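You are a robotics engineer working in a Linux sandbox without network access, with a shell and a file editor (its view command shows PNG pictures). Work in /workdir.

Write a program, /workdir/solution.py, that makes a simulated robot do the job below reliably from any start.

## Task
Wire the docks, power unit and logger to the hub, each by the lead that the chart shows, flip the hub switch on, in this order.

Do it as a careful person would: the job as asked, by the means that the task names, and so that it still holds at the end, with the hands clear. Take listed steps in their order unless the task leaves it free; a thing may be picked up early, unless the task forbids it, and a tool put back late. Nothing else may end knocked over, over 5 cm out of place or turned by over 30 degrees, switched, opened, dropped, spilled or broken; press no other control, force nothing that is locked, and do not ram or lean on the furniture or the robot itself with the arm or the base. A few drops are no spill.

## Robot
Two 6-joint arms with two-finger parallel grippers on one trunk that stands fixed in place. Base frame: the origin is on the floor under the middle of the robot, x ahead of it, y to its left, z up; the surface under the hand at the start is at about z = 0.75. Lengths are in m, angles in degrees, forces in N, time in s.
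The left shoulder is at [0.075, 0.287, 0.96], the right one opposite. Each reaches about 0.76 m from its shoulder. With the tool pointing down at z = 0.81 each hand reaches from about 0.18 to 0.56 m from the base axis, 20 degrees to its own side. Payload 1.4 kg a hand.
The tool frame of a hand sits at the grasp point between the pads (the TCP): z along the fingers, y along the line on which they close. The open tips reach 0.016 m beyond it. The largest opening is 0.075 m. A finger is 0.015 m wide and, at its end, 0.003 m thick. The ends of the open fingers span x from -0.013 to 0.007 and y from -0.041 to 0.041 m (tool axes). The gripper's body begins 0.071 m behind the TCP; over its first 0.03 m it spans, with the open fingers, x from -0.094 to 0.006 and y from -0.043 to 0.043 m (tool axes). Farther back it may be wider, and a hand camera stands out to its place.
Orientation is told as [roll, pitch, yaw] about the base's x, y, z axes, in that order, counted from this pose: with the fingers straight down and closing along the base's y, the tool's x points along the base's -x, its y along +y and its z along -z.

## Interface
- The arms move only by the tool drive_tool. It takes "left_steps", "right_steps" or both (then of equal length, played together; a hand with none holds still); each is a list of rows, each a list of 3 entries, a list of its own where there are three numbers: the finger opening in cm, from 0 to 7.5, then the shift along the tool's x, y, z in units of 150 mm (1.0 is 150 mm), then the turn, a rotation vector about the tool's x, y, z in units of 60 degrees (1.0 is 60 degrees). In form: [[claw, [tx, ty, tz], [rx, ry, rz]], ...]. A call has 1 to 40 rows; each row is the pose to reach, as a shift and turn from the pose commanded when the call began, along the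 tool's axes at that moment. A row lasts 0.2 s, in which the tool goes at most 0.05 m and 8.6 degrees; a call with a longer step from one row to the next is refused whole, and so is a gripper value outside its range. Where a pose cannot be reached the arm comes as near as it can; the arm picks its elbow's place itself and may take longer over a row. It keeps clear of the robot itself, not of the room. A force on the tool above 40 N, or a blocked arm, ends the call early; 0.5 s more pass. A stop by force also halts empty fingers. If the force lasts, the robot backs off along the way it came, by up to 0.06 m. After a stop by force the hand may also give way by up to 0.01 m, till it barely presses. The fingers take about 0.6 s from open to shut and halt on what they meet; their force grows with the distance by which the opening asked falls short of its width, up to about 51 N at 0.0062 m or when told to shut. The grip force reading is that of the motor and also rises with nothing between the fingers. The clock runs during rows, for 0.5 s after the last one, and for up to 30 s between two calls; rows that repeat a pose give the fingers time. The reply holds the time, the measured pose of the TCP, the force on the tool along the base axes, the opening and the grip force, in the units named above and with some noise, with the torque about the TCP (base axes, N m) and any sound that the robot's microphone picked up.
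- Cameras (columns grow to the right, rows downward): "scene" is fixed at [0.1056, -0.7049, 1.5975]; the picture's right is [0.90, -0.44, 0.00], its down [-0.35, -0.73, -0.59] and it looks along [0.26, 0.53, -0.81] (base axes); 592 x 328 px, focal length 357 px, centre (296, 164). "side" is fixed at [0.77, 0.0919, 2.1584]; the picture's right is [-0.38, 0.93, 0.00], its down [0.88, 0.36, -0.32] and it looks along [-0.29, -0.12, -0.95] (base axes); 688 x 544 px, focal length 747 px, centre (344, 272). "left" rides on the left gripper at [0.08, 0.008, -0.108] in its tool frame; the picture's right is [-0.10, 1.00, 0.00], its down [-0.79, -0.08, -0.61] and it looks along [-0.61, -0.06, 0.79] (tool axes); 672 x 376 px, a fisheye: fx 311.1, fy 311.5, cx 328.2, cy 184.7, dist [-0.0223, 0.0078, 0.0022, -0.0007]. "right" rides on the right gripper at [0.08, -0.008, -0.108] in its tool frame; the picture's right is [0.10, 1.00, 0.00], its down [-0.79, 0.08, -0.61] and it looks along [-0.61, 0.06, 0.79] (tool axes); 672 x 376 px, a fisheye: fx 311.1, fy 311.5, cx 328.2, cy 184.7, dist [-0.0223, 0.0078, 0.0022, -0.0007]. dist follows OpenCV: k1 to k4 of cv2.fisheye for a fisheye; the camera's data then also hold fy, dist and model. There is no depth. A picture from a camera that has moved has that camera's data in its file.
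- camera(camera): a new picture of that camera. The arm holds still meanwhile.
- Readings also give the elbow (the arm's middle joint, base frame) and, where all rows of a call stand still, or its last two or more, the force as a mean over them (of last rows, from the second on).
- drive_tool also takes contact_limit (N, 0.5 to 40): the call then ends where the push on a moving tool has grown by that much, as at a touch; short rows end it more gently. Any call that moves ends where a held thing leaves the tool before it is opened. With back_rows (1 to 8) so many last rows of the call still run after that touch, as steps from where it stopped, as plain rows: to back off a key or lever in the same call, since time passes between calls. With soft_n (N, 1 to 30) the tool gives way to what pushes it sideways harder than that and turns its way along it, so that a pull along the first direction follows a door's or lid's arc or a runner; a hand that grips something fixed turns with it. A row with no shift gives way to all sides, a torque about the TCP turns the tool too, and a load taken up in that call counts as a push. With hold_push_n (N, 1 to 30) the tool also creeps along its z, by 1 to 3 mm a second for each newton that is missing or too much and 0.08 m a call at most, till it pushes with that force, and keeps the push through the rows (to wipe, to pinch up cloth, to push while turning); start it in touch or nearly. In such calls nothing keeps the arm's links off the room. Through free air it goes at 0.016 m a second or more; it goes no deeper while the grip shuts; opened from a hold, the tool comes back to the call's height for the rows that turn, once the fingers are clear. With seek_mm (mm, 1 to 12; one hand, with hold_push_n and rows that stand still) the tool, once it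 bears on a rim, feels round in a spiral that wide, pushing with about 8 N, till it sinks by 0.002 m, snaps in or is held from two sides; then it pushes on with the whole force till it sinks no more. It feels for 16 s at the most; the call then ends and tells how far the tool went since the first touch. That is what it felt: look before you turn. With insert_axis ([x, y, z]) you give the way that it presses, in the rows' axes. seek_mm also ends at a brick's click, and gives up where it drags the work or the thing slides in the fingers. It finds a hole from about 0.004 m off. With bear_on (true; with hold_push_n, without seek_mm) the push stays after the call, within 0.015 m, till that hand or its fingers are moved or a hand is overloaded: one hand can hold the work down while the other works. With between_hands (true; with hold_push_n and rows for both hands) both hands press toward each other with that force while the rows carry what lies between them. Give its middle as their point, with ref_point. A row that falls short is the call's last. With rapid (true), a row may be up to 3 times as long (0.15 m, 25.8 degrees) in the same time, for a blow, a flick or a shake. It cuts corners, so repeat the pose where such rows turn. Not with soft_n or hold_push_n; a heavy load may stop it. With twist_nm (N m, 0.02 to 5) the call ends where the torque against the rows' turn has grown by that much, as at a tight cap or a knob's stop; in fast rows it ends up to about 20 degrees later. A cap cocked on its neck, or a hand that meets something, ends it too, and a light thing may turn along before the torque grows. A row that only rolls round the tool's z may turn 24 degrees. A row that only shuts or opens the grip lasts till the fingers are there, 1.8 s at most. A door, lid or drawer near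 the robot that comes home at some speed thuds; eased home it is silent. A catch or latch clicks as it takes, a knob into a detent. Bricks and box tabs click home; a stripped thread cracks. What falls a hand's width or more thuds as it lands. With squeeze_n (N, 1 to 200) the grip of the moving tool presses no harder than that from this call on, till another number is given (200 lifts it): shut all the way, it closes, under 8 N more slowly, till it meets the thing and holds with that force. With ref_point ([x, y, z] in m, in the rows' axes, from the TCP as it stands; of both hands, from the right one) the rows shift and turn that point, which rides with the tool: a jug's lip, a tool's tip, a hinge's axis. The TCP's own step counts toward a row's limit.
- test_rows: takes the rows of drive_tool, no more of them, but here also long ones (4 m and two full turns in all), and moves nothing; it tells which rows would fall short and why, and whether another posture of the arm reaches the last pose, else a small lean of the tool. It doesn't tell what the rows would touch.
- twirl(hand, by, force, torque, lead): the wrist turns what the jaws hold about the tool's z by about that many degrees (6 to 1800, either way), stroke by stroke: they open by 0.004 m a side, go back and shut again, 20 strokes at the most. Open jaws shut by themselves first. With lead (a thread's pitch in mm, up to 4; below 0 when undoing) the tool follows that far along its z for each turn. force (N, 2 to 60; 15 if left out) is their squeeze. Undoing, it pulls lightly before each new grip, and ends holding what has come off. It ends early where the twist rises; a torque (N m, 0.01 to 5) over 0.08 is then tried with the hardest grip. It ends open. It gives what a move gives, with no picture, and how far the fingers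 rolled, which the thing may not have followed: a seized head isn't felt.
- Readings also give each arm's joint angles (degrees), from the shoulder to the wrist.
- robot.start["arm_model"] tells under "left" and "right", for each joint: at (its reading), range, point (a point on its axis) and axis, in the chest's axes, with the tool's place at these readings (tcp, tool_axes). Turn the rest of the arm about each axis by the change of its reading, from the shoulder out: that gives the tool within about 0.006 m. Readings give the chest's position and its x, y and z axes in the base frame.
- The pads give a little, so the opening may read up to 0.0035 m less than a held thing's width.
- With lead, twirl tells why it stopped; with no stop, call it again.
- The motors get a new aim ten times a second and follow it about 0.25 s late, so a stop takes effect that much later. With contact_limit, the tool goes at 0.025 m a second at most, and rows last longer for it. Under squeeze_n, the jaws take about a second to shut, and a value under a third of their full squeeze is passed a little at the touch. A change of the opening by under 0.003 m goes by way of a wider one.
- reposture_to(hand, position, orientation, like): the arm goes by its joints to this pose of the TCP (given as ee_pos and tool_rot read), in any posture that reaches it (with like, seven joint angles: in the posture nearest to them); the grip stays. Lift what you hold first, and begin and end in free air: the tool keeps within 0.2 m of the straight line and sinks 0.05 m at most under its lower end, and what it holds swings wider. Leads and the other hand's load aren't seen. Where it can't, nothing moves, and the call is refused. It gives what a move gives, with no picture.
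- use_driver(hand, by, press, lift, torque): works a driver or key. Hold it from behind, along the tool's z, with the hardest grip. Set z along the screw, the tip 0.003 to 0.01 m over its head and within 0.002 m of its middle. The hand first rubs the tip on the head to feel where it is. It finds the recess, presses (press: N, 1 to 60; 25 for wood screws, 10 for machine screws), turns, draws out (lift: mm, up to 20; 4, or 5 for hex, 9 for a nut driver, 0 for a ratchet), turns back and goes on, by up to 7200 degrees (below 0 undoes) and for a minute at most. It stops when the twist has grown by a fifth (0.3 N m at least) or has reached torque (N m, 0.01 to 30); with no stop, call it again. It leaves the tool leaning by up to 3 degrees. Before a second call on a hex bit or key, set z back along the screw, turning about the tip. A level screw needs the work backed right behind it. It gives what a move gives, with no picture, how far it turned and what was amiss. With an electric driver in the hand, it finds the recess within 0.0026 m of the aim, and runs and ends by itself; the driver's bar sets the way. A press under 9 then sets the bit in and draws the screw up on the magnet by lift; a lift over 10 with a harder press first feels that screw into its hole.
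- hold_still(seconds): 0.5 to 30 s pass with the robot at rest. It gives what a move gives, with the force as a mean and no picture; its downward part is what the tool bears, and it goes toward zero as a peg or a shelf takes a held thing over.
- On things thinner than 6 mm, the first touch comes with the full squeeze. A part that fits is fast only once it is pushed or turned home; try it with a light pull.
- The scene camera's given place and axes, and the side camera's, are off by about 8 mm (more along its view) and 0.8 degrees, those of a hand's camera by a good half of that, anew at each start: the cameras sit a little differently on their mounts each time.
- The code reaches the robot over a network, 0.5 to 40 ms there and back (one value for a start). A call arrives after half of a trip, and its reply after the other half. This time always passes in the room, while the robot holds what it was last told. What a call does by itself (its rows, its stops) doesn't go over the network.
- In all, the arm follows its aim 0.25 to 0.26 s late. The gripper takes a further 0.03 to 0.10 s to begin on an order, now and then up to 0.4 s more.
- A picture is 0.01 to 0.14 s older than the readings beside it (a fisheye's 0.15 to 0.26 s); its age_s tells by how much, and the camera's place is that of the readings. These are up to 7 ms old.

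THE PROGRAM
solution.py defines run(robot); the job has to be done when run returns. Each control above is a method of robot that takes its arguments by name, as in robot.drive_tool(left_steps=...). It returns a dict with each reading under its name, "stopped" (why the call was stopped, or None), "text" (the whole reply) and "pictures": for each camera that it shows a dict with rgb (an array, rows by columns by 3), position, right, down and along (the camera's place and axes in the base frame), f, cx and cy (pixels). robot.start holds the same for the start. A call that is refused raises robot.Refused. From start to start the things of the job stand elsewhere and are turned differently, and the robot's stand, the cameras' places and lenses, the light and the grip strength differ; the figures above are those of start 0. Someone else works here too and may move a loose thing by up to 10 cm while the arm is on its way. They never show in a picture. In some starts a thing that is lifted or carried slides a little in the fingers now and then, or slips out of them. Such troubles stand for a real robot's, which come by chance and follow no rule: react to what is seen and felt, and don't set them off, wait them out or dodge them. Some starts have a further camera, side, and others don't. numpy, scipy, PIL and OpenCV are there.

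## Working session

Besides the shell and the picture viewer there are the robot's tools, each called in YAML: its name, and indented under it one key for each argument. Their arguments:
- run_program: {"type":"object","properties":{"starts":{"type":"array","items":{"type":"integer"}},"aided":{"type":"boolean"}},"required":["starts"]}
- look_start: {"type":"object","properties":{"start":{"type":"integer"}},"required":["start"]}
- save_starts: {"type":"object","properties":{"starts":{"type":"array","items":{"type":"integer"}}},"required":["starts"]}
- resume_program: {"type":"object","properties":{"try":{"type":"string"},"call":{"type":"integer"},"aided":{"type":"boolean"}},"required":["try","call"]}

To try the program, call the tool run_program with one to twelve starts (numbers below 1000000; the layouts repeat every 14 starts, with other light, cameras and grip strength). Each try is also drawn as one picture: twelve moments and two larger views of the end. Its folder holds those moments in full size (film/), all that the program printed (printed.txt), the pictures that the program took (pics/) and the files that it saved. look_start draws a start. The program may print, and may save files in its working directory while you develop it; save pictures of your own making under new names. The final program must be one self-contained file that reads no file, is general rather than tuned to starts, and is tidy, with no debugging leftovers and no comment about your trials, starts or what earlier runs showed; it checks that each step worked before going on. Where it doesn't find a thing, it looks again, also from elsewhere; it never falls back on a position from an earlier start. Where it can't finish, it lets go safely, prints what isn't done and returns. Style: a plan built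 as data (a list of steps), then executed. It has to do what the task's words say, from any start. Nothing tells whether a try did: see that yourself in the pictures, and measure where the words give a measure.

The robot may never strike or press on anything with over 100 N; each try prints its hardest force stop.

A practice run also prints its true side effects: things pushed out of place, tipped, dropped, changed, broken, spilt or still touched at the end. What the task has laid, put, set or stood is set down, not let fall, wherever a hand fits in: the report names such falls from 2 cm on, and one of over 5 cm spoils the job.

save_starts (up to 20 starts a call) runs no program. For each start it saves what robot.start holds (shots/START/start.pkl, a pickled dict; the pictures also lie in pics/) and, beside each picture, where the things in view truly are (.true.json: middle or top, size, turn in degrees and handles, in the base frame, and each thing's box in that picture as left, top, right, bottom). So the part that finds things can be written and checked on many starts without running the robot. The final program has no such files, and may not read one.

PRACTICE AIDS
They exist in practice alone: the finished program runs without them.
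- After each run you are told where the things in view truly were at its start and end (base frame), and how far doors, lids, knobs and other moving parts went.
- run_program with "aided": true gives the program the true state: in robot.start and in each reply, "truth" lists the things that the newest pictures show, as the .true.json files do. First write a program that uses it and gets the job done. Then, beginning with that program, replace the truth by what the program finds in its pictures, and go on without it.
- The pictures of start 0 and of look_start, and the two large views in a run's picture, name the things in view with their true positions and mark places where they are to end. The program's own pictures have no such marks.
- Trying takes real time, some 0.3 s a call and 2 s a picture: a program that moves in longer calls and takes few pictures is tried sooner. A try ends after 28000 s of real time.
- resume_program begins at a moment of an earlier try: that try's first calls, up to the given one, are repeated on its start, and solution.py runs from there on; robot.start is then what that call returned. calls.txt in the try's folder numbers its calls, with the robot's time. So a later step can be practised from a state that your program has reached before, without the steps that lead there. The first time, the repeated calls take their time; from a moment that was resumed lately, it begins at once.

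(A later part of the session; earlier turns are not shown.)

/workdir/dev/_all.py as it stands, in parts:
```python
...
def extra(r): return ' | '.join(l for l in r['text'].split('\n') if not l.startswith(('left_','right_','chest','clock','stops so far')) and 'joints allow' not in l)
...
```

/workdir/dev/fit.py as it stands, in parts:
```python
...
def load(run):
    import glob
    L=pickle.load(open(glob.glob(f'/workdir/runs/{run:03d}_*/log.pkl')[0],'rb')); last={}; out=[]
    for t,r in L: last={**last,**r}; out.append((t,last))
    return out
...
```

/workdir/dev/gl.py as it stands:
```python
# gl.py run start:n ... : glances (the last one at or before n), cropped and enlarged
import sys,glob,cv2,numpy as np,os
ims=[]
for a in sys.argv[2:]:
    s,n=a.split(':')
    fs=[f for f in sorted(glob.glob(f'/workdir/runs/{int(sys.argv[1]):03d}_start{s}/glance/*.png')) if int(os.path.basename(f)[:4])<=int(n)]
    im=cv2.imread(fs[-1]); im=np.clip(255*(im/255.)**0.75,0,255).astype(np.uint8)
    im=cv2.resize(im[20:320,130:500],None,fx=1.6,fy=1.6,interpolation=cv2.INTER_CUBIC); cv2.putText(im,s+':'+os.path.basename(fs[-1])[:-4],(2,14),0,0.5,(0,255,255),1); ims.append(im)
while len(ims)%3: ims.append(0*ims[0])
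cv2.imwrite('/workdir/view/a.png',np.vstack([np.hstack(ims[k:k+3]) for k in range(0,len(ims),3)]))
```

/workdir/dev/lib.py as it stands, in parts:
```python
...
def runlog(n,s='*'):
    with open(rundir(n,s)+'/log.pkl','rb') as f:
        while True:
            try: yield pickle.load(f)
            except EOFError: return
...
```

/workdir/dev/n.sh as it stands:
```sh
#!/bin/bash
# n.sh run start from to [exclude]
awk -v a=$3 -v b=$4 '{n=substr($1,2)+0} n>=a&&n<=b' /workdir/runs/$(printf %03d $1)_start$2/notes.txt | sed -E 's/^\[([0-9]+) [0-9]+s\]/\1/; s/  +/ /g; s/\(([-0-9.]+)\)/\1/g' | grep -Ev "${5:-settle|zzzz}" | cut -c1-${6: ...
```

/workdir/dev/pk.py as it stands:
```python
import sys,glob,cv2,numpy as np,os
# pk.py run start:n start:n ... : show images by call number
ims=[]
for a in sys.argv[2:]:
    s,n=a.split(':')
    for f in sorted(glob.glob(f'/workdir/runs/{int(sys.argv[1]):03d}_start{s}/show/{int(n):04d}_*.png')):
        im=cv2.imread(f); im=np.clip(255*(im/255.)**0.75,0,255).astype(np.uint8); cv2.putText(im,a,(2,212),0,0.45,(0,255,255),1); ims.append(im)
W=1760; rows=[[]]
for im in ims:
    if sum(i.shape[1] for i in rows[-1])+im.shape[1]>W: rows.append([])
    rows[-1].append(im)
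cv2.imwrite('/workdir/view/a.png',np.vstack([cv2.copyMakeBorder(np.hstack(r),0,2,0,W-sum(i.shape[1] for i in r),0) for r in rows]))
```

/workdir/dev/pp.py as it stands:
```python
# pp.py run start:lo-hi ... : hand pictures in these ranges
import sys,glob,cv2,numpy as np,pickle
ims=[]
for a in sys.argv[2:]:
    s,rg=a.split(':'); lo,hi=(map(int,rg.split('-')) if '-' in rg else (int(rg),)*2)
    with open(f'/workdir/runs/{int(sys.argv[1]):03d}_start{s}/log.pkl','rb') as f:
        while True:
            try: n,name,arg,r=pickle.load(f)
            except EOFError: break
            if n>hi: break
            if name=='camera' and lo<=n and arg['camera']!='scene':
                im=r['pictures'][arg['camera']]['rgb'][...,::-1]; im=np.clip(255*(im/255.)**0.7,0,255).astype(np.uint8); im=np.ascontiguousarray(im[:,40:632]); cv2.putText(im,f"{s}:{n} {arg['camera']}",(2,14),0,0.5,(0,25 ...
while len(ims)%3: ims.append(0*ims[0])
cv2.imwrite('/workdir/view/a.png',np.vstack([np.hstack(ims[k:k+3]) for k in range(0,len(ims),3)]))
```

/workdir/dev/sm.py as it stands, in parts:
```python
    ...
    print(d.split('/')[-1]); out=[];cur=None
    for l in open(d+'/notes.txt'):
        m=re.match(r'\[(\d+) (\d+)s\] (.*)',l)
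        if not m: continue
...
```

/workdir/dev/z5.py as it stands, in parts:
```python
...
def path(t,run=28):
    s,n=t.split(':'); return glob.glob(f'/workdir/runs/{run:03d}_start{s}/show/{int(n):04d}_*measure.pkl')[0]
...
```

View /workdir/view/a.png

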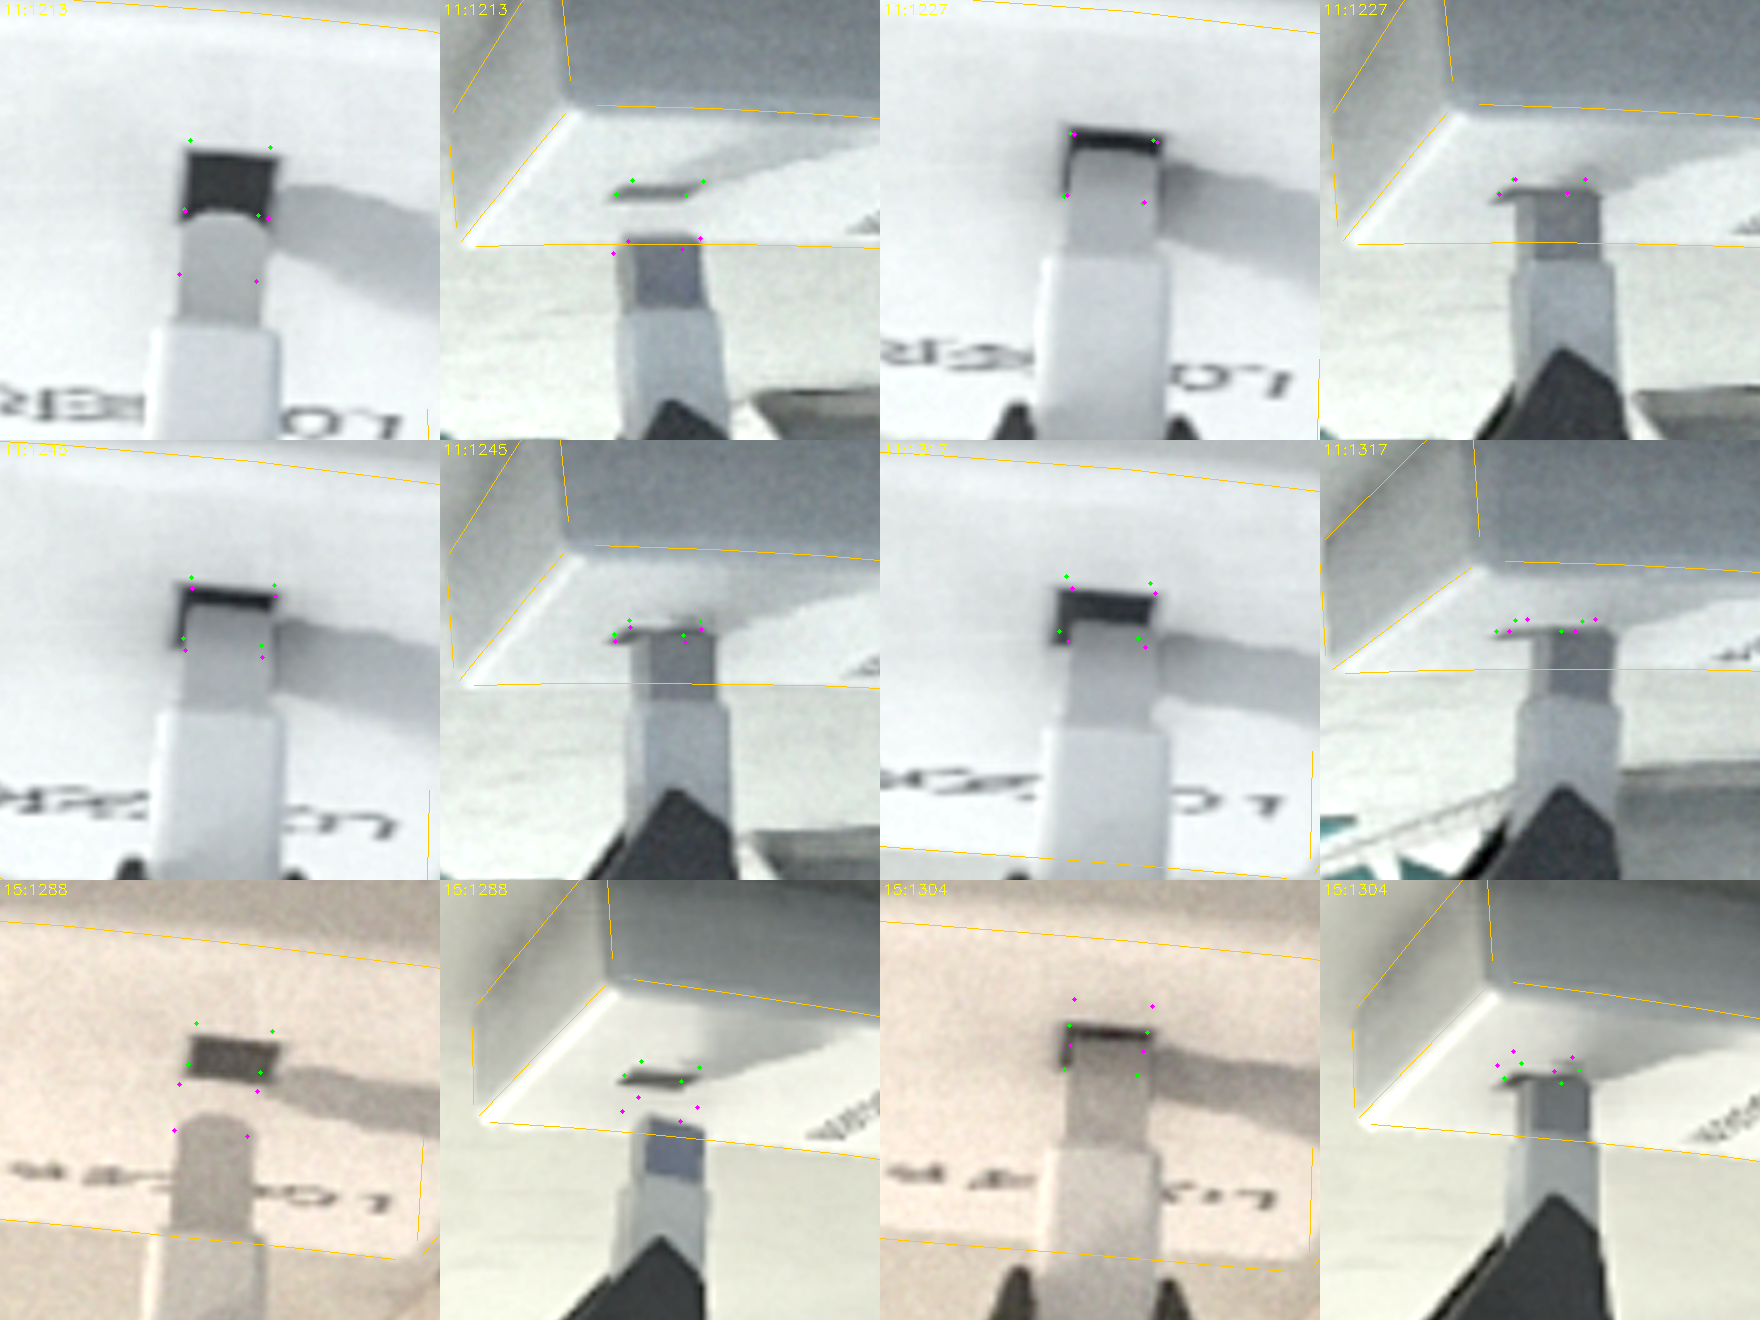

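```bash
cd /workdir/dev; ./n.sh 30 11 455 560 'travel|settle|search|inspect' 150 | head -42; python3 pk.py 30 $(ls ../runs/030_start11/show/*.png | sed 's/.*\///; s/_.*//' | awk '($1>=455 && $1<=560) || ($1>=1790 && $1<=1870) || ($1>=2600 && $1<=2660) {printf "11:%d ", $1}')
```

```text
456 pregrasp [-130.4 66.3 5. ] yaw 160.4 dip 0.8 roll 1.3 [0.92 0.65] grip slant 58.0 [ -0. 0. -17.] 30.8 roll -1.0
464 at grasp [0.9 0.3 0.1]mm [-0.1 -0.2 -0.1]deg
465 gap 15.1
467 plan left 0 5.4 start 0.3 seat 5.1 twist -1 213 0 0
473 watch -5.8 twist 213
478 measure left 15.1 [-0.4 0. 1. ] [ 0.8 2.8 -0. ] slant 61.0 [106, 92, 92, 9] [[-0.12, 0.76], [0.52, 0.6]] [(39, 0.8), (86, 0.69)] [-0.4 0.9 -0.2] [
488 press [-0.5 1.8 -4.9] False [-2.0, 1.3, 5.4]
490 home 10 [-0.6 2. -9.5] False [-2.6, 0.3, 11.6]
492 home 14 [ -1.4 2.4 -12.9] False [-0.6, 2.4, 14.9]
494 home 18 [ -2.8 3.3 -14.4] False [-2.3, 2.4, 19.2]
496 home 22 [ -3.6 5.2 -15.9] False [-3.2, 1.6, 22.2]
500 wiggle [ 0.5 3.1 -10.4] False [2.5, 0.4, 4.9]
502 home 10 [ -0.6 2.3 -11.7] False [-0.9, 1.1, 10.4]
504 home 14 [ -1.3 3.3 -13.1] False [0.3, 1.3, 14.3]
506 home 18 [ -2.5 3.2 -13.9] False [-3.0, 2.1, 19.6]
508 home 22 [ -3.9 4.3 -15.6] False [-2.5, 1.3, 23.1]
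510 measure left 15.1 [-0.5 -0. 0.7] [-0.7 -0.8 0.2] slant 60.0 [72, 58, 58, 8] [[-0.02, 0.79], [0.85, 0.57]] [(1, 0.09), (70, 0.71)] [0. 0. 0.] [ 0.2
516 measure left 15.1 [-1.4 -0.1 0.9] [-0.6 -3.1 -0.3] slant 58.0 [91, 77, 76, 36] [[-0.11, 0.77], [0.79, 0.65]] [(13, 0.72), (72, 0.68)] [0. 0. 0.] [
522 robot: heard: pop
526 press [-4.1 2.3 -1.2] False [-2.2, 0.6, 6.7]
528 wiggle [-0.2 -1.2 -4.2] False [2.1, -0.2, 5.2]
530 home 10 [ 0.6 1.2 -9.1] False [0.2, -0.8, 8.8]
532 robot: heard: snap
532 home 14 [ -0.3 1.9 -11.6] True [0.1, 1.1, 13.1]
546 seated? 1 [0.54]
549 seated? 1 [0.54 0.55]
552 seated? green dock [0.45]
557 seated? green dock [0.45 0.46]
```

View /workdir/view/a.png

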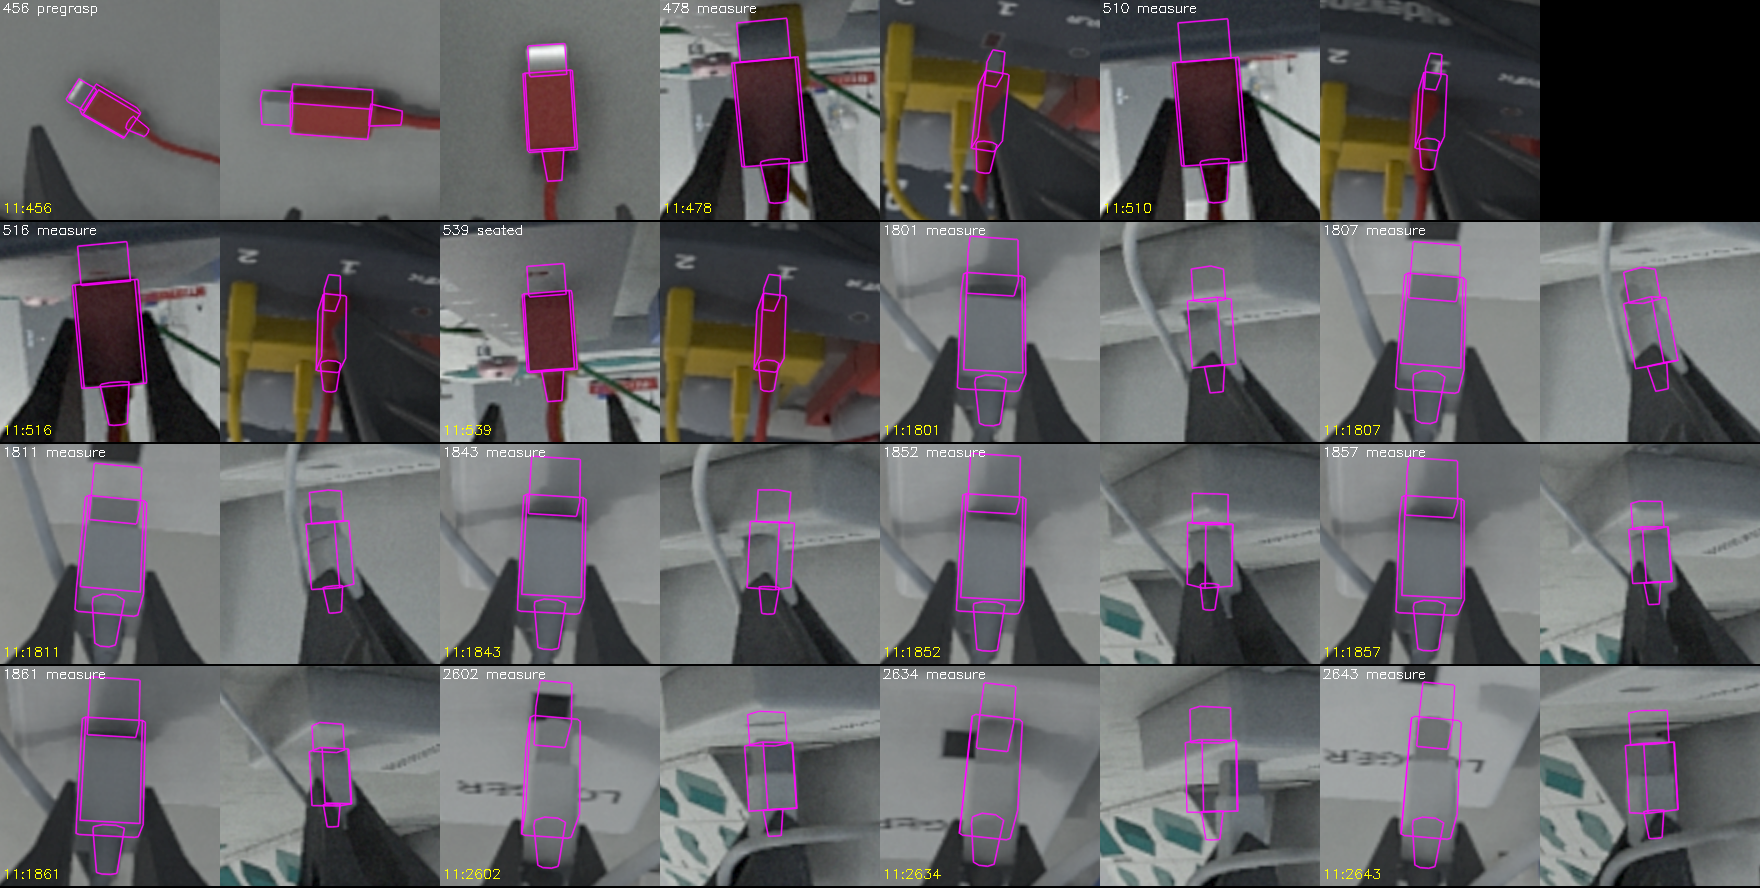

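```bash
cd /workdir/dev; cat > t.py <<'E'
from lib import *
import collections
c=collections.Counter()
for s in (9,10,11,13,14,15):
    for n,name,a,r in runlog(30,s):
        m=re.search(r'heard:.*',r['text'])
        if m:
            c[name,m[0]]+=1
            if name!='drive_tool': print(s,n,name,m[0])
        if s==11 and 486<=n<=496 and name=='drive_tool': print(n,extra(r),[k for k in r.keys() if 'left' not in k and 'right' not in k])
print(c)
E
python3 t.py
```

```text
486  ['stopped', 'text', 'clock', 'chest position', 'chest axes']
488  ['stopped', 'text', 'clock', 'chest position', 'chest axes']
490  ['stopped', 'text', 'clock', 'chest position', 'chest axes']
492  ['stopped', 'text', 'clock', 'chest position', 'chest axes']
494  ['stopped', 'text', 'clock', 'chest position', 'chest axes']
496  ['stopped', 'text', 'clock', 'chest position', 'chest axes']
Counter({('drive_tool', 'heard: snap'): 89, ('drive_tool', 'heard: pop'): 24, ('drive_tool', 'heard: pop, pop'): 2, ('drive_tool', 'heard: pop, pop, pop'): 1})
```

```bash
cd /workdir/dev; ./n.sh 30 9 240 300 'travel|settle' 170 | head -24; python3 gl.py 30 9:326 10:2115 9:1211 13:638 9:2052 11:3104
```

```text
240 search green [-160. 0. 0.] (74, 0.9) [(51, [-247.0, 100.0, 6.0]), (24, [-155.0, 408.0, 4.0])]
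243 inspect USB-C [-213. 77.6 103.8] yaw 8.1 dip 55.3 roll 32.3 [54, 54] [[0.73, 0.46], [0.0, 0.0]] (33, 0.94)
246 inspect USB-A [-248.3 98.8 4.5] yaw 163.0 dip 0.4 roll -0.3 [63, 59] [[0.7, 0.5], [0.0, 0.0]] (101, 0.81)
249 inspect USB-C [-210.9 76.6 108.6] yaw 8.6 dip 57.0 roll 29.5 [55, 55] [[0.73, 0.47], [0.0, 0.0]] (35, 0.9)
252 inspect USB-C [-151.5 412.6 4.6] yaw -17.8 dip 1.8 roll -0.4 [109, 128] [[0.07, 0.62], [0.65, 0.57]] (94, 0.88)
255 search green [-160. 0. 0.] (66, 0.88) [(53, [-244.0, 101.0, 5.0]), (14, [-157.0, 387.0, 12.0])]
258 inspect USB-C [-246.7 98. 6.8] yaw 164.9 dip -0.2 roll -64.4 [-43, -40] [[0.74, 0.45], [-1.0, 0.11]] (37, 0.86)
261 search green [30. 0. 0.] (23, 1.0) [(45, [-205.0, 91.0, 48.0]), (41, [-224.0, 92.0, 30.0])]
264 inspect USB-A [-152.5 79.9 108.1] yaw -163.3 dip -33.2 roll 32.7 [49, 48] [[0.23, 0.59], [0.04, 0.01]] (39, 0.89)
267 inspect USB-C [-223.8 92.3 30.8] yaw 179.9 dip -19.9 roll 50.3 [47, 49] [[0.66, 0.64], [0.0, 0.0]] (109, 0.8)
270 inspect USB-A [-245.1 95.9 8.3] yaw 163.2 dip -6.7 roll 28.5 [153, 145] [[0.58, 0.64], [0.67, 0.56]] (37, 0.74)
273 inspect USB-A [-183.1 88. 72.5] yaw -60.2 dip -21.6 roll -24.4 [49, 44] [[0.48, 0.55], [-0.42, 0.31]] (52, 0.88)
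276 inspect USB-C [-153.1 78.3 108. ] yaw 58.0 dip 42.5 roll -6.0 [29, 37] [[0.74, 0.57], [-1.0, 0.54]] (79, 0.79)
279 inspect USB-C [-222.8 92.4 32.2] yaw 179.5 dip -20.1 roll 53.2 [47, 49] [[0.65, 0.64], [0.0, 0.0]] (134, 0.85)
282 search green [-160. 200. 0.] (73, 0.9) [(37, [-242.0, 109.0, 33.0]), (29, [-237.0, 121.0, 69.0]), (15, [-157.0, 395.0, 14.0]), (14, [-158.0, 387.0, 45.0])]
285 inspect USB-A [-241.6 109.9 40.6] yaw 106.6 dip -63.0 roll 12.7 [-5, -13] [[0.11, 0.44], [-1.0, 0.35]] (34, 0.89)
290 search green [-160. -200. 0.] (77, 0.87) [(20, [-240.0, 74.0, 32.0])]
293 inspect USB-A [-242.2 77. 26.5] yaw 91.3 dip -64.3 roll 24.8 [-42, -42] [[-0.26, 0.4], [-1.0, 0.21]] (32, 0.91)
298 search green [ 30. 250. 0.] (30, 0.75) [(29, [-226.0, 115.0, 32.0]), (18, [-154.0, 392.0, 13.0])]
```

View /workdir/view/a.png

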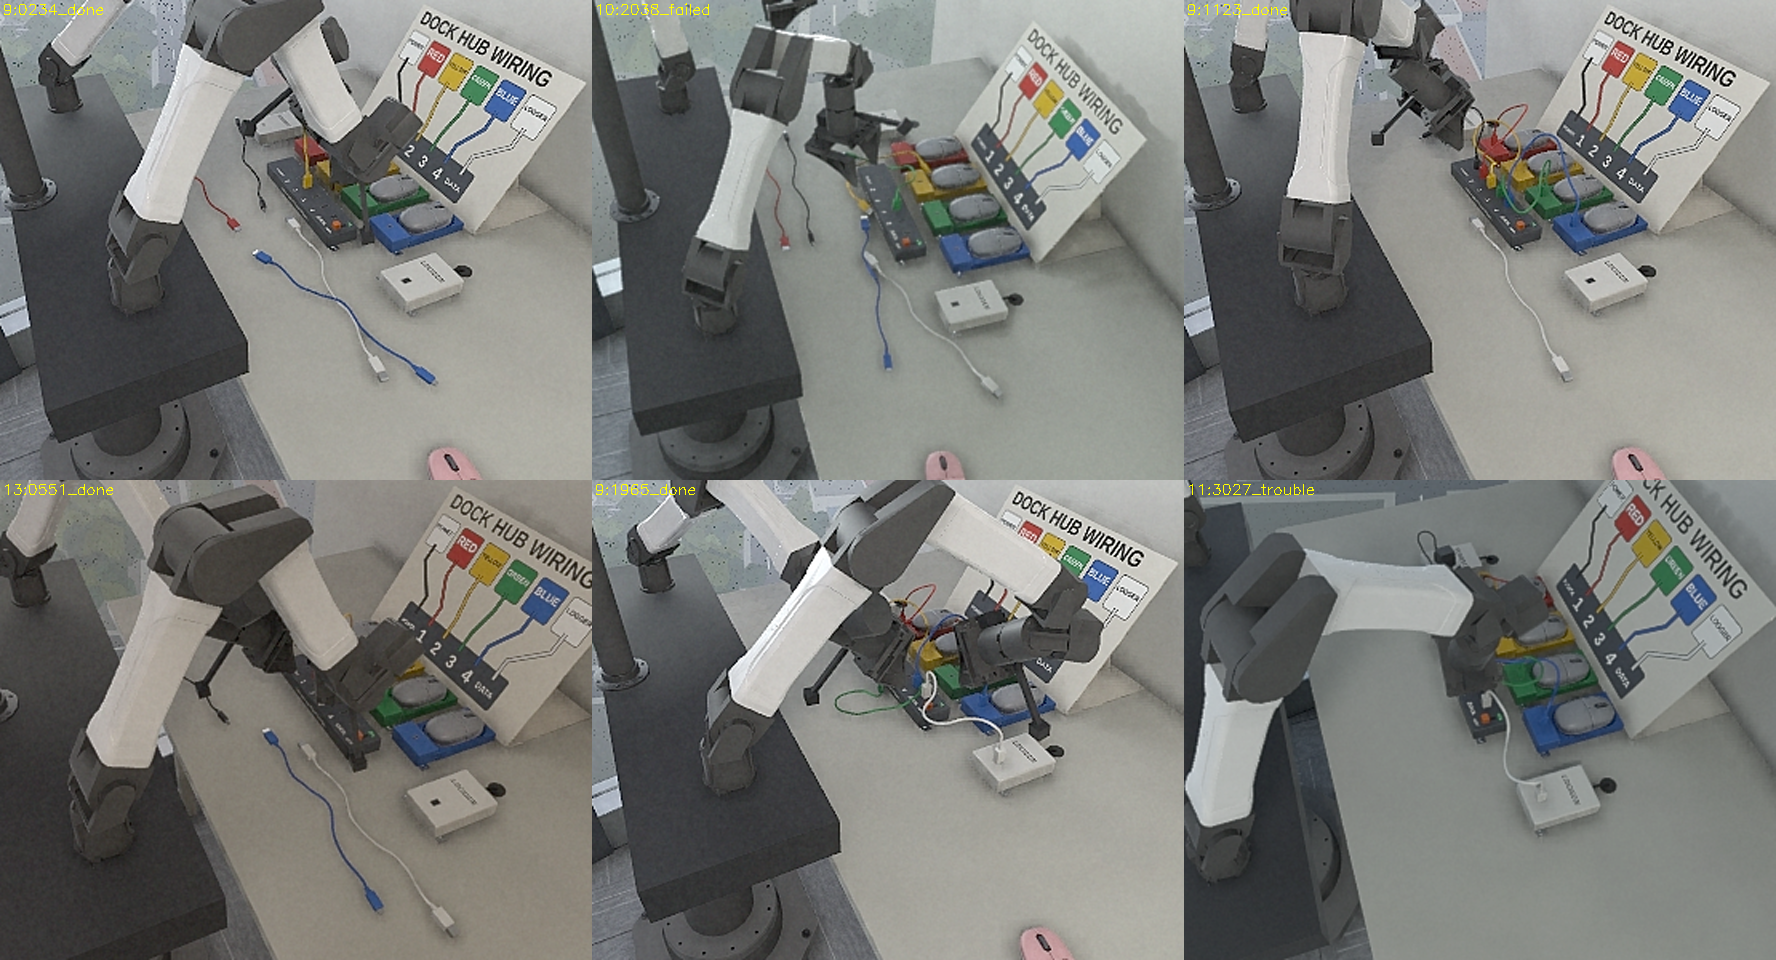

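```bash
cd /workdir/dev; python3 pp.py 30 9:240-258 10:2040-2052; ./n.sh 30 9 236 260 'settle' 130;  ./n.sh 30 10 2040 2052 'settle' 130
```

```text
237 left travel [-120.6 34.2 166.1] 40 2.6 [1.2 0. ] 1.2
239 robot: heard: pop
240 search green [-160. 0. 0.] (74, 0.9) [(51, [-247.0, 100.0, 6.0]), (24, [-155.0, 408.0, 4.0])]
240 left travel [-240.7 106.4 86.1] 12 0.8 [0. 0.] 0.0
243 inspect USB-C [-213. 77.6 103.8] yaw 8.1 dip 55.3 roll 32.3 [54, 54] [[0.73, 0.46], [0.0, 0.0]] (33, 0.94)
243 left travel [-225.7 111.3 174.7] 0 0.4 [0. 0.] 0.0
246 inspect USB-A [-248.3 98.8 4.5] yaw 163.0 dip 0.4 roll -0.3 [63, 59] [[0.7, 0.5], [0.0, 0.0]] (101, 0.81)
246 left travel [-238.3 108.2 81.9] 0 0.5 [0. 0.] 0.0
249 inspect USB-C [-210.9 76.6 108.6] yaw 8.6 dip 57.0 roll 29.5 [55, 55] [[0.73, 0.47], [0.0, 0.0]] (35, 0.9)
249 left travel [-155.1 404.9 83.1] 23 1.3 [0. 0.] 0.0
252 inspect USB-C [-151.5 412.6 4.6] yaw -17.8 dip 1.8 roll -0.4 [109, 128] [[0.07, 0.62], [0.65, 0.57]] (94, 0.88)
252 left travel [-146.7 -7.6 173.9] 6 1.9 [0. 0.] 0.0
255 search green [-160. 0. 0.] (66, 0.88) [(53, [-244.0, 101.0, 5.0]), (14, [-157.0, 387.0, 12.0])]
255 left travel [-240.7 124. 85.9] 4 1.0 [0. 0.] 0.0
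258 inspect USB-C [-246.7 98. 6.8] yaw 164.9 dip -0.2 roll -64.4 [-43, -40] [[0.74, 0.45], [-1.0, 0.11]] (37, 0.86)
258 left travel [ 36.1 61.7 162.6] 19 1.3 [0. 0.] 0.0
2040 ===== 3 wire red
2040 ----- red USB-A 1 False
2040 right travel [-174.6 -0.8 175.1] 2 0.7 [0. 0.] 0.0
2043 search red [-160. 0. 0.] (20, 0.59) [(72, [-228.0, -19.0, 8.0]), (29, [-206.0, 300.0, 4.0]), (4, [-214.0, 107.0, 5.0]), (2, [
2043 right travel [-227.2 -16.1 93.5] 13 1.2 [0. 0.] 0.0
2048 inspect USB-A [-225.2 -22.5 13.2] yaw 174.3 dip 5.8 roll -61.4 [41, 34] [[0.79, 0.62], [-0.62, 0.36]] (39, 0.85)
2048 right travel [-197.9 266.9 77.3] 27 1.4 [0. 0.] 0.0
2051 inspect USB-C [-206.2 307. 4.7] yaw -4.2 dip 0.8 roll -0.6 [148, 173] [[0.37, 0.68], [0.83, 0.65]] (0, 0.0)
2051 right travel [-141.3 -13.2 174.2] 18 1.3 [0. 0.] 0.0
```

View /workdir/view/a.png

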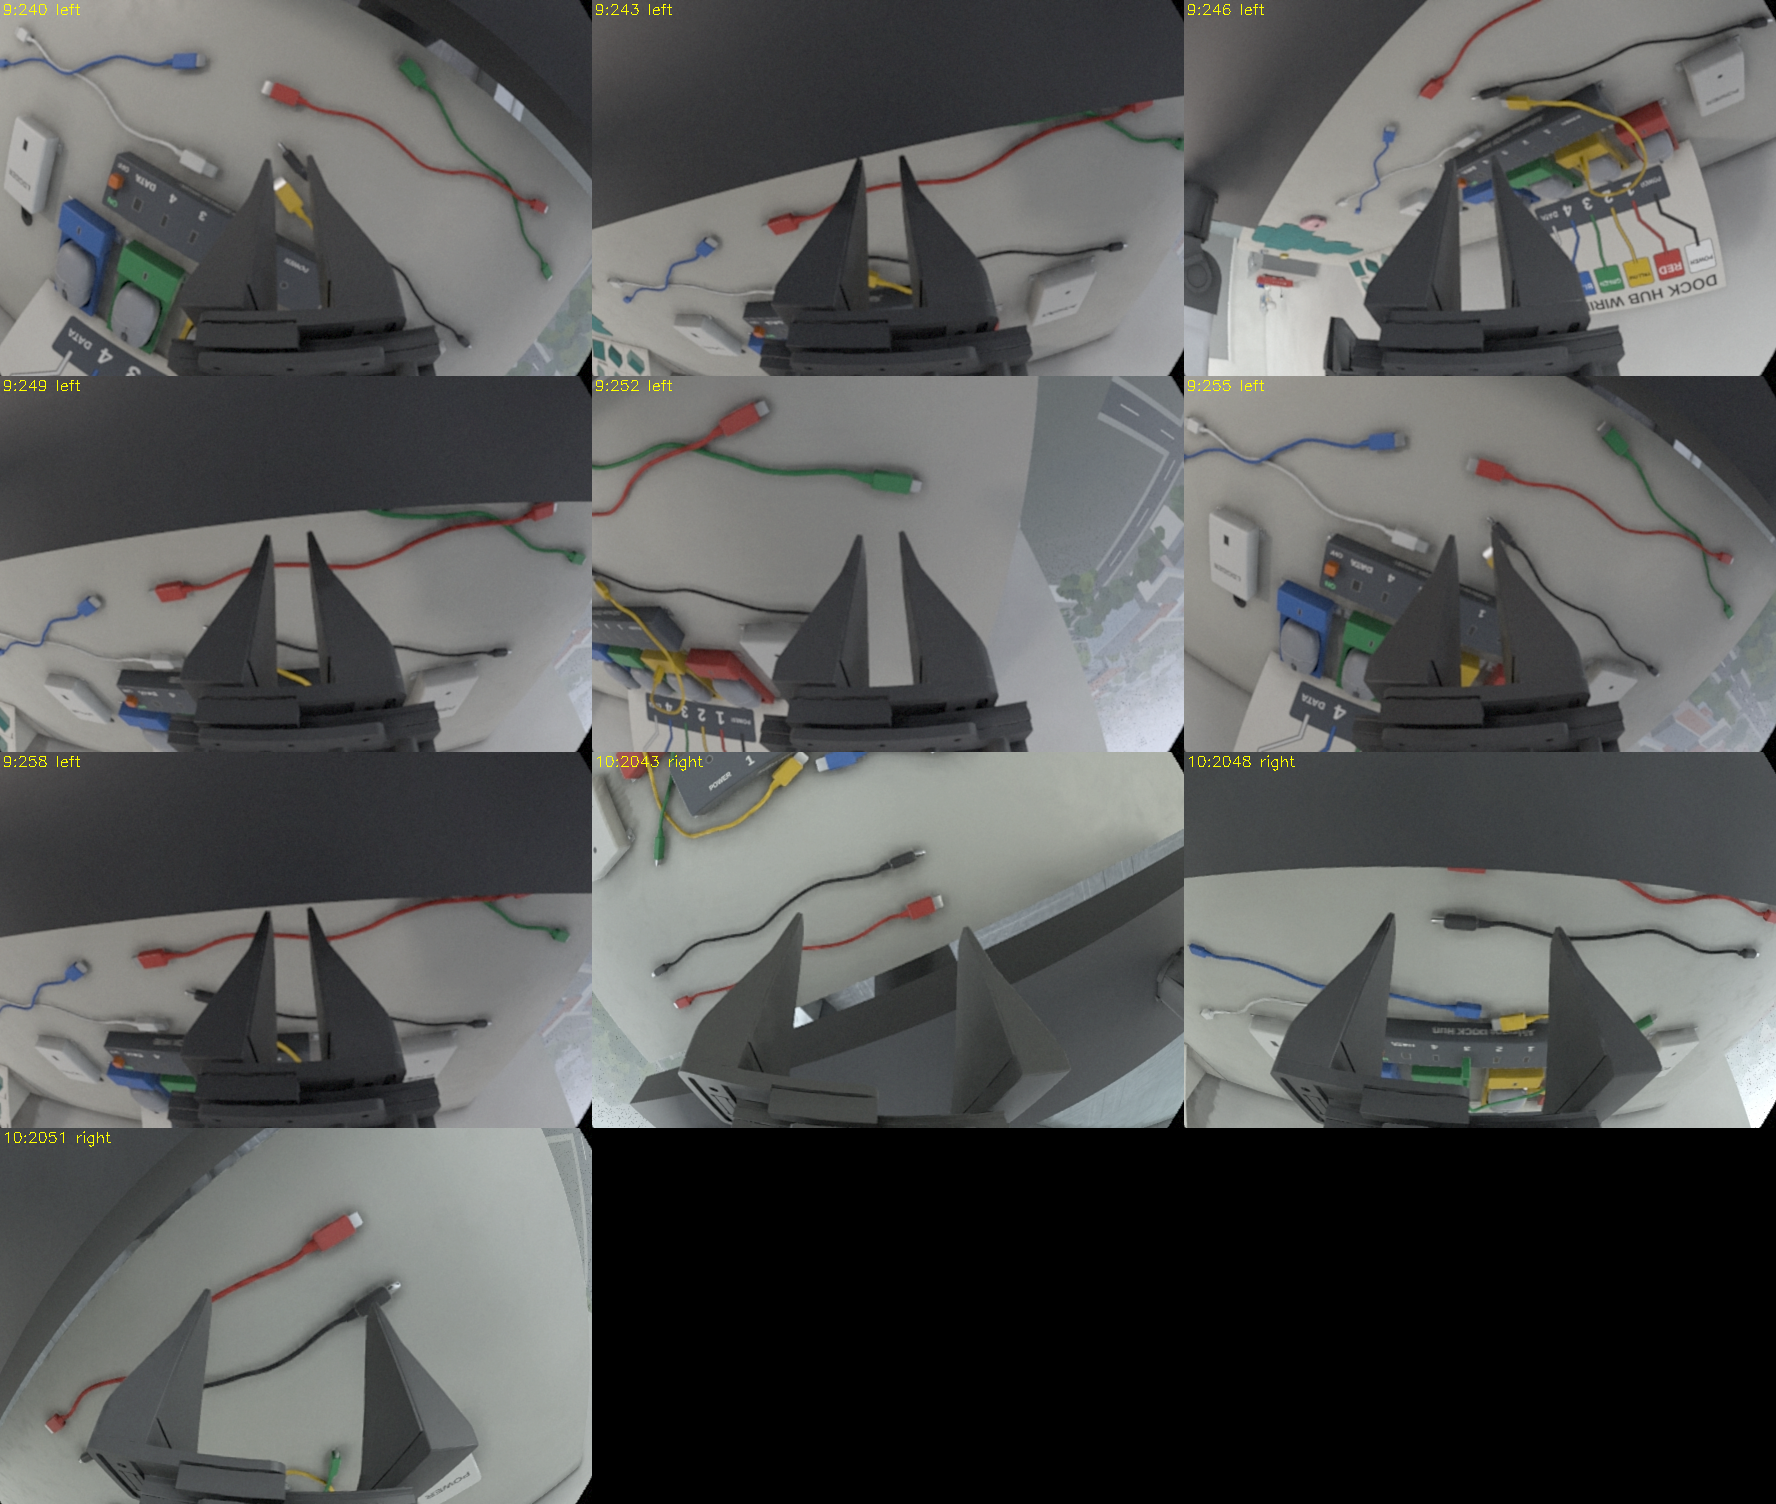

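```bash
cd /workdir/dev; ./n.sh 30 10 399 520 'settle|travel' 160 | head -50; python3 pk.py 30 $(ls ../runs/030_start10/show/*.png | sed 's/.*\///; s/_.*//' | awk '($1>=399 && $1<=520) {printf "10:%d ", $1}')
```

```text
399 seated? 2 [0.26 0.37 0.25]
399 ----- yellow USB-A 2 False
402 search yellow [ 0. 17. 0.] (40, 0.71) [(58, [-46.0, 27.0, 4.0]), (10, [68.0, 113.0, 30.0]), (5, [34.0, 172.0, 5.0]), (-6, [-55.0, 108.0, 4.0])]
405 inspect USB-A [-47.5 27.8 11.2] yaw -162.8 dip 2.7 roll 59.2 [140] [[0.91, 0.65]] (77, 0.8)
408 inspect USB-A [-47.3 26.9 12.1] yaw -166.6 dip -3.8 roll 77.4 [153] [[0.88, 0.67]] (53, 0.66)
411 inspect USB-A [-47.8 27.1 10.1] yaw -166.2 dip -3.4 roll 76.1 [259] [[0.9, 0.63], [0.94, 0.63]] (108, 0.74)
411 plan left 2 24.6 start 14.8 seat 1.0 twist 0 41 22 2 ('left', (-52, 2, -23.0), (-90, 1, 1.0), 0.4, 1.4, 1.0) ('right', (-90, 1, 1.0), (45, 0, -21.0), 0.0, 1
414 pregrasp [-46.8 28.9 8.9] yaw -166.6 dip -0.8 roll 77.4 [0.87 0.6 ] grip slant 63.0 [ -2.1 7.7 -19.4] 31.7 roll -5.0
420 at grasp [ 1.1 -1.4 1.4]mm [ 0. -0.3 0.2]deg
421 gap 0.0
421 TROUBLE the fingers are 0.0 mm apart, which does not fit the plug
429 search yellow [-44.9 15. 0. ] (57, 0.88) [(49, [-45.0, 22.0, 4.0]), (32, [-47.0, 39.0, 4.0]), (20, [75.0, 102.0, 4.0]), (3, [25.0, 154.0, 8.0])]
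432 inspect USB-A [-43.8 25.5 4.7] yaw -159.7 dip -0.8 roll 0.2 [105] [[0.79, 0.6]] (65, 0.68)
435 inspect USB-A [-46. 24.6 8.2] yaw -166.1 dip -1.7 roll 85.9 [123] [[0.85, 0.64]] (94, 0.76)
438 inspect USB-A [-46.9 24.4 9.6] yaw -166.1 dip -1.8 roll 84.6 [257] [[0.84, 0.62], [0.94, 0.67]] (105, 0.72)
438 no plan 0 0 {(0, 'left'): (inf), (0, 'right'): (inf), (1, 'left'): (inf), (1, 'right'): (inf), (2, 'left'): (inf), (2, 'right'): (inf)}
438 TROUBLE the yellow plug lies where no hand can take it
441 STUCK the yellow plug did not get into the socket 2
443 ----- yellow USB-A 2 True
443 unplug yellow dock right 0.7
459 robot: heard: pop
459 STUCK the fingers are 0.0 mm apart, which does not fit the plug
466 seated? 3 [0.79]
469 seated? yellow dock [0.19]
474 seated? yellow dock [0.19 0.34]
477 seated? yellow dock [0.19 0.34 0.29]
477 ----- yellow USB-A 2 True
480 search yellow [-160. 0. 0.] (75, 0.93) [(76, [-75.0, 22.0, 71.0]), (55, [-50.0, 31.0, 7.0]), (15, [26.0, 75.0, 106.0]), (11, [-20.0, 163.0, 4.0])]
483 inspect USB-A [-52.9 29. 11.4] yaw -164.7 dip -2.2 roll 37.6 [242, 201] [[0.85, 0.72], [0.78, 0.65]] (64, 0.7)
486 search yellow [-160. 0. 0.] (58, 0.89) [(82, [-82.0, 23.0, 76.0]), (70, [-91.0, 18.0, 99.0]), (10, [37.0, 164.0, 4.0]), (9, [-68.0, 105.0, 4.0])]
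489 inspect USB-A [-51.3 29.9 8.3] yaw -161.9 dip 2.8 roll 36.1 [235, 205] [[0.9, 0.73], [0.91, 0.64]] (39, 0.85)
492 inspect USB-A [-50.9 29.7 6.3] yaw -159.6 dip 4.0 roll -1.1 [183, 174] [[0.88, 0.68], [0.84, 0.59]] (24, 0.6)
495 search yellow [30. 0. 0.] (67, 0.79) [(7, [40.0, 164.0, 4.0]), (5, [-42.0, 152.0, 4.0]), (4, [-23.0, 164.0, 8.0]), (0, [-70.0, 106.0, 4.0])]
498 search yellow [-160. 200. 0.] (50, 0.81) [(28, [92.0, 133.0, 34.0]), (20, [70.0, 145.0, 31.0]), (17, [52.0, 147.0, 16.0]), (13, [-65.0, 110.0, 4.0])]
501 inspect USB-C [ 98.5 117.5 51.9] yaw 18.6 dip 35.7 roll 51.9 [74, 78] [[0.69, 0.53]] (31, 0.7)
504 inspect USB-A [ 96.9 115.8 53.1] yaw 7.0 dip 46.1 roll 43.9 [63, 61] [[0.65, 0.56]] (34, 0.69)
507 inspect USB-A [ 97.6 116.1 52.8] yaw 18.3 dip 50.1 roll 39.1 [63, 60] [[0.68, 0.53]] (39, 0.62)
514 search yellow [-160. -200. 0.] (66, 0.86) [(43, [-72.0, -4.0, 50.0])]
517 inspect USB-A [-50.8 28.9 8.6] yaw -160.8 dip 7.7 roll 33.2 [171, 161] [[0.67, 0.64], [0.87, 0.63]] (36, 0.63)
```

View /workdir/view/a.png

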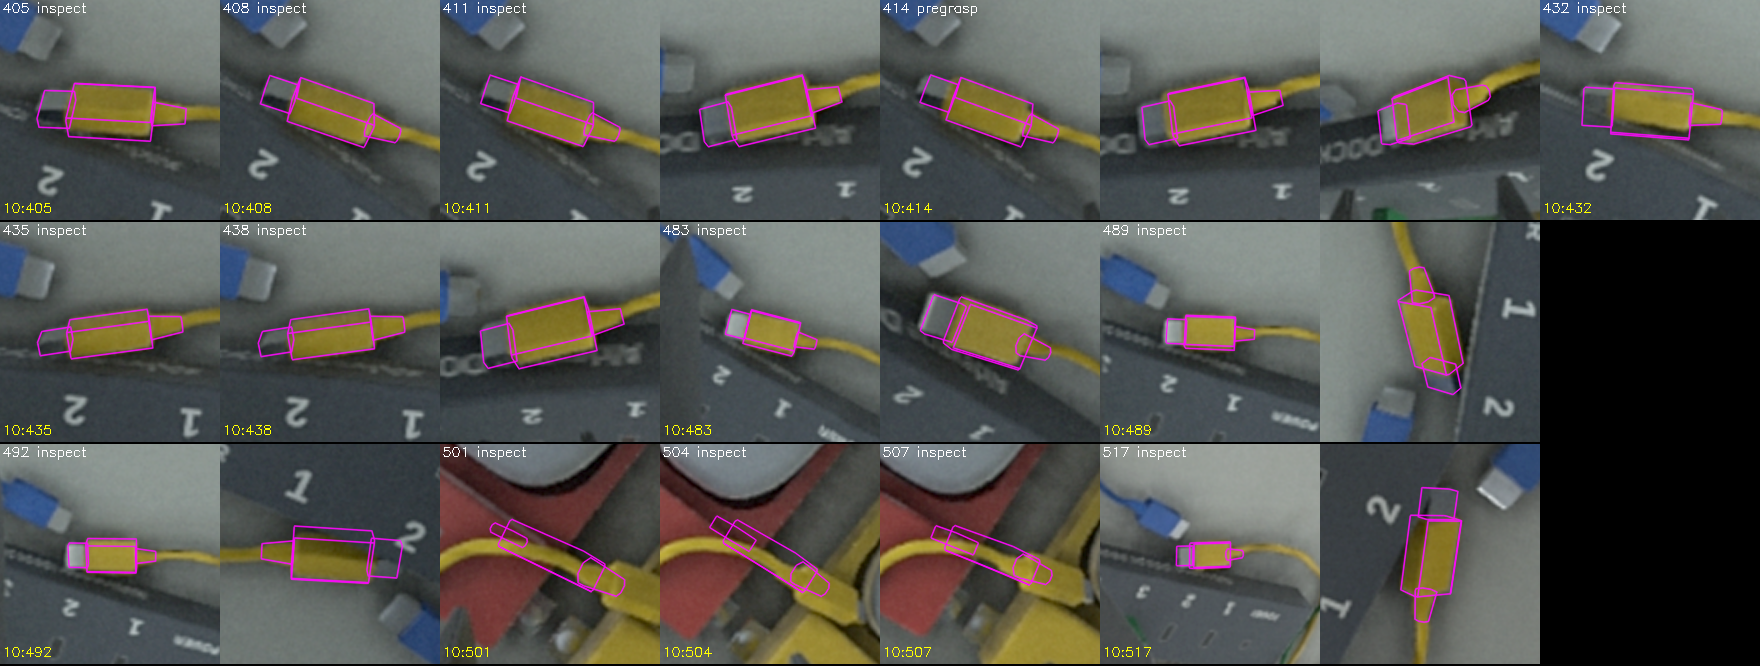

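```bash
cd /workdir/dev; cat > ds.py <<'E'
# groups of white measurements that belong to one grip
from lib import *
groups=[]
for d in sorted(glob.glob('/workdir/runs/0[23][0789]_start*')):
    if not os.path.exists(d+'/notes.txt') or int(d.split('/')[-1][:3])<27: continue
    cur=None
    for l in open(d+'/notes.txt'):
        m=re.match(r'\[(\d+) (\d+)s\] (.*)',l)
        if not m: continue
        n,t,x=m.groups()
        if x.startswith(('gap','taken','unplug')): cur=[]; groups.append(cur)
        if x.startswith('measure') and cur is not None:
            f=glob.glob(f'{d}/show/{int(n):04d}_*_measure.pkl')
            if f and pickle.load(open(f[0],'rb'))[1]=='USB-B': cur.append((f[0],float(x.split()[2])/1000))
groups=[g for g in groups if g]
pickle.dump(groups,open('white.pkl','wb'))
print(len(groups),sum(map(len,groups)))
print([(g[0][0].split('/')[3][1:].replace('_start',':')+':'+g[0][0].split('/')[-1][:4],len(g)) for g in groups])
E
python3 ds.py; cat ../src/a_geom.py | sed -n 1,208p | grep -n "def anneal" -A22
```

```text
101 302
[('28:0:0947', 1), ('28:0:0969', 2), ('28:0:1019', 2), ('28:0:1068', 1), ('28:0:1111', 3), ('28:0:1197', 1), ('28:0:1223', 2), ('28:1:2156', 1), ('28:1:2182', 1), ('28:1:2230', 1), ('28:1:2254', 1), ('28:1:2300', 1), ('28:1:2326', 1), ('28:1:2383', 1), ('28:1:2409', 1), ('28:2:2116', 1), ('28:2:2142', 1), ('28:2:2235', 2), ('28:2:2294', 4), ('28:2:2397', 1), ('28:4:1505', 1), ('28:4:1529', 1), ('28:4:1575', 3), ('28:4:1619', 1), ('28:4:1659', 1), ('28:4:1706', 1), ('28:6:1640', 1), ('28:6:1661', 1), ('28:6:1685', 1), ('28:6:1758', 2), ('28:6:1813', 2), ('28:6:1843', 2), ('28:6:1897', 1), ('28:6:1921', 1), ('28:7:1802', 2), ('28:7:1836', 1), ('28:7:1877', 1), ('28:7:1924', 1), ('28:7:1973', 1), ('30:10:3028', 1), ('30:10:3045', 2), ('30:10:3111',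 1), ('30:10:3128', 2), ('30:10:3151', 14), ('30:10:3351', 2), ('30:10:3370', 1), ('30:10:3410', 1), ('30:10:3425', 2), ('30:10:3444', 5), ('30:11:1172', 1), ('30:11:1185', 2), ('30:11:1204', 35), ('30:11:1624', 1), ('30:11:1641', 2), ('30:11:1662', 7), ('30:11:1739', 2), ('30:11:1760', 16), ('30:11:2045', 1), ('30:11:2062', 3), ('30:11:2175', 1), ('30:11:2192', 2), ('30:11:2213', 2), ('30:11:2341', 2), ('30:11:2395', 2), ('30:11:2496', 1), ('30:11:2558', 1), ('30:11:2573', 22), ('30:11:3145', 1), ('30:11:3267', 1), ('30:11:3393', 1), ('30:11:3495', 1), ('30:13:1380', 1), ('30:13:1397', 2), ('30:13:1463', 1), ('30:13:1480', 2), ('30:13:1503', 3), ('30:13:1549', 2), ('30:13:1570', 13), ('30:13:1709', 1), ('30:13:1726', 2), ('30:13:1751', 2), ('30:14:2339', 2), ('30:14:2377', 6), ('30:14:2475', 2), ('30:14:2577', 1), ('30:14:2634', 1), ('30:14:2651', 14), ('30:15:0968', 1), ('30:15:0985', 2), ('30:15:1045', 6), ('30:15:1169', 1), ('30:15:1225', 1), ('30:15:1242', 31), ('30:9:1594', 1), ('30:9:1611', 3), ('30:9:1693', 1), ('30:9:1710', 2), ('30:9:1733', 2), ('30:9:1862', 1), ('30:9:1913', 1), ('30:9:1930', 2)]
133:def anneal(score, doubt, rounds=12, count=300, first=None):
134-    """The vector near zero, by the covariance doubt, with the best score; and that score.
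135-
136-    score takes many vectors, and how far the search has come, from 0 to 1.
137-    """
138-    prior, spread = np.linalg.inv(doubt), doubt
139-    middle = top = np.zeros(len(doubt))
140-    for k in range(rounds):
141-        tries = RANDOM.multivariate_normal(middle, spread, count if k else first or count, check_valid="ignore")
142-        tries[:2] = middle, top
143-        scores = score(tries, k / (rounds - 1)) - 0.5 * dot(tries @ prior, tries)
144-        best = tries[np.argsort(-scores)[:count // 7]]
145-        top = best[0]
146-        best = best[np.sort(np.argsort(dot((best - top) @ prior, best - top))[:count // 10])]
147-        weights = np.linspace(1, 0.1, len(best))
148-        middle = weights @ best / weights.sum()
149-        spread = 0.2 * spread * (k > 0 or not first) + (weights * (best - top).T) @ (best - top) / weights.sum()
150-    return top, float(scores.max())
151-
152-
153-DOWN = np.diag([-1.0, 1.0, -1.0])
154-
155-
```

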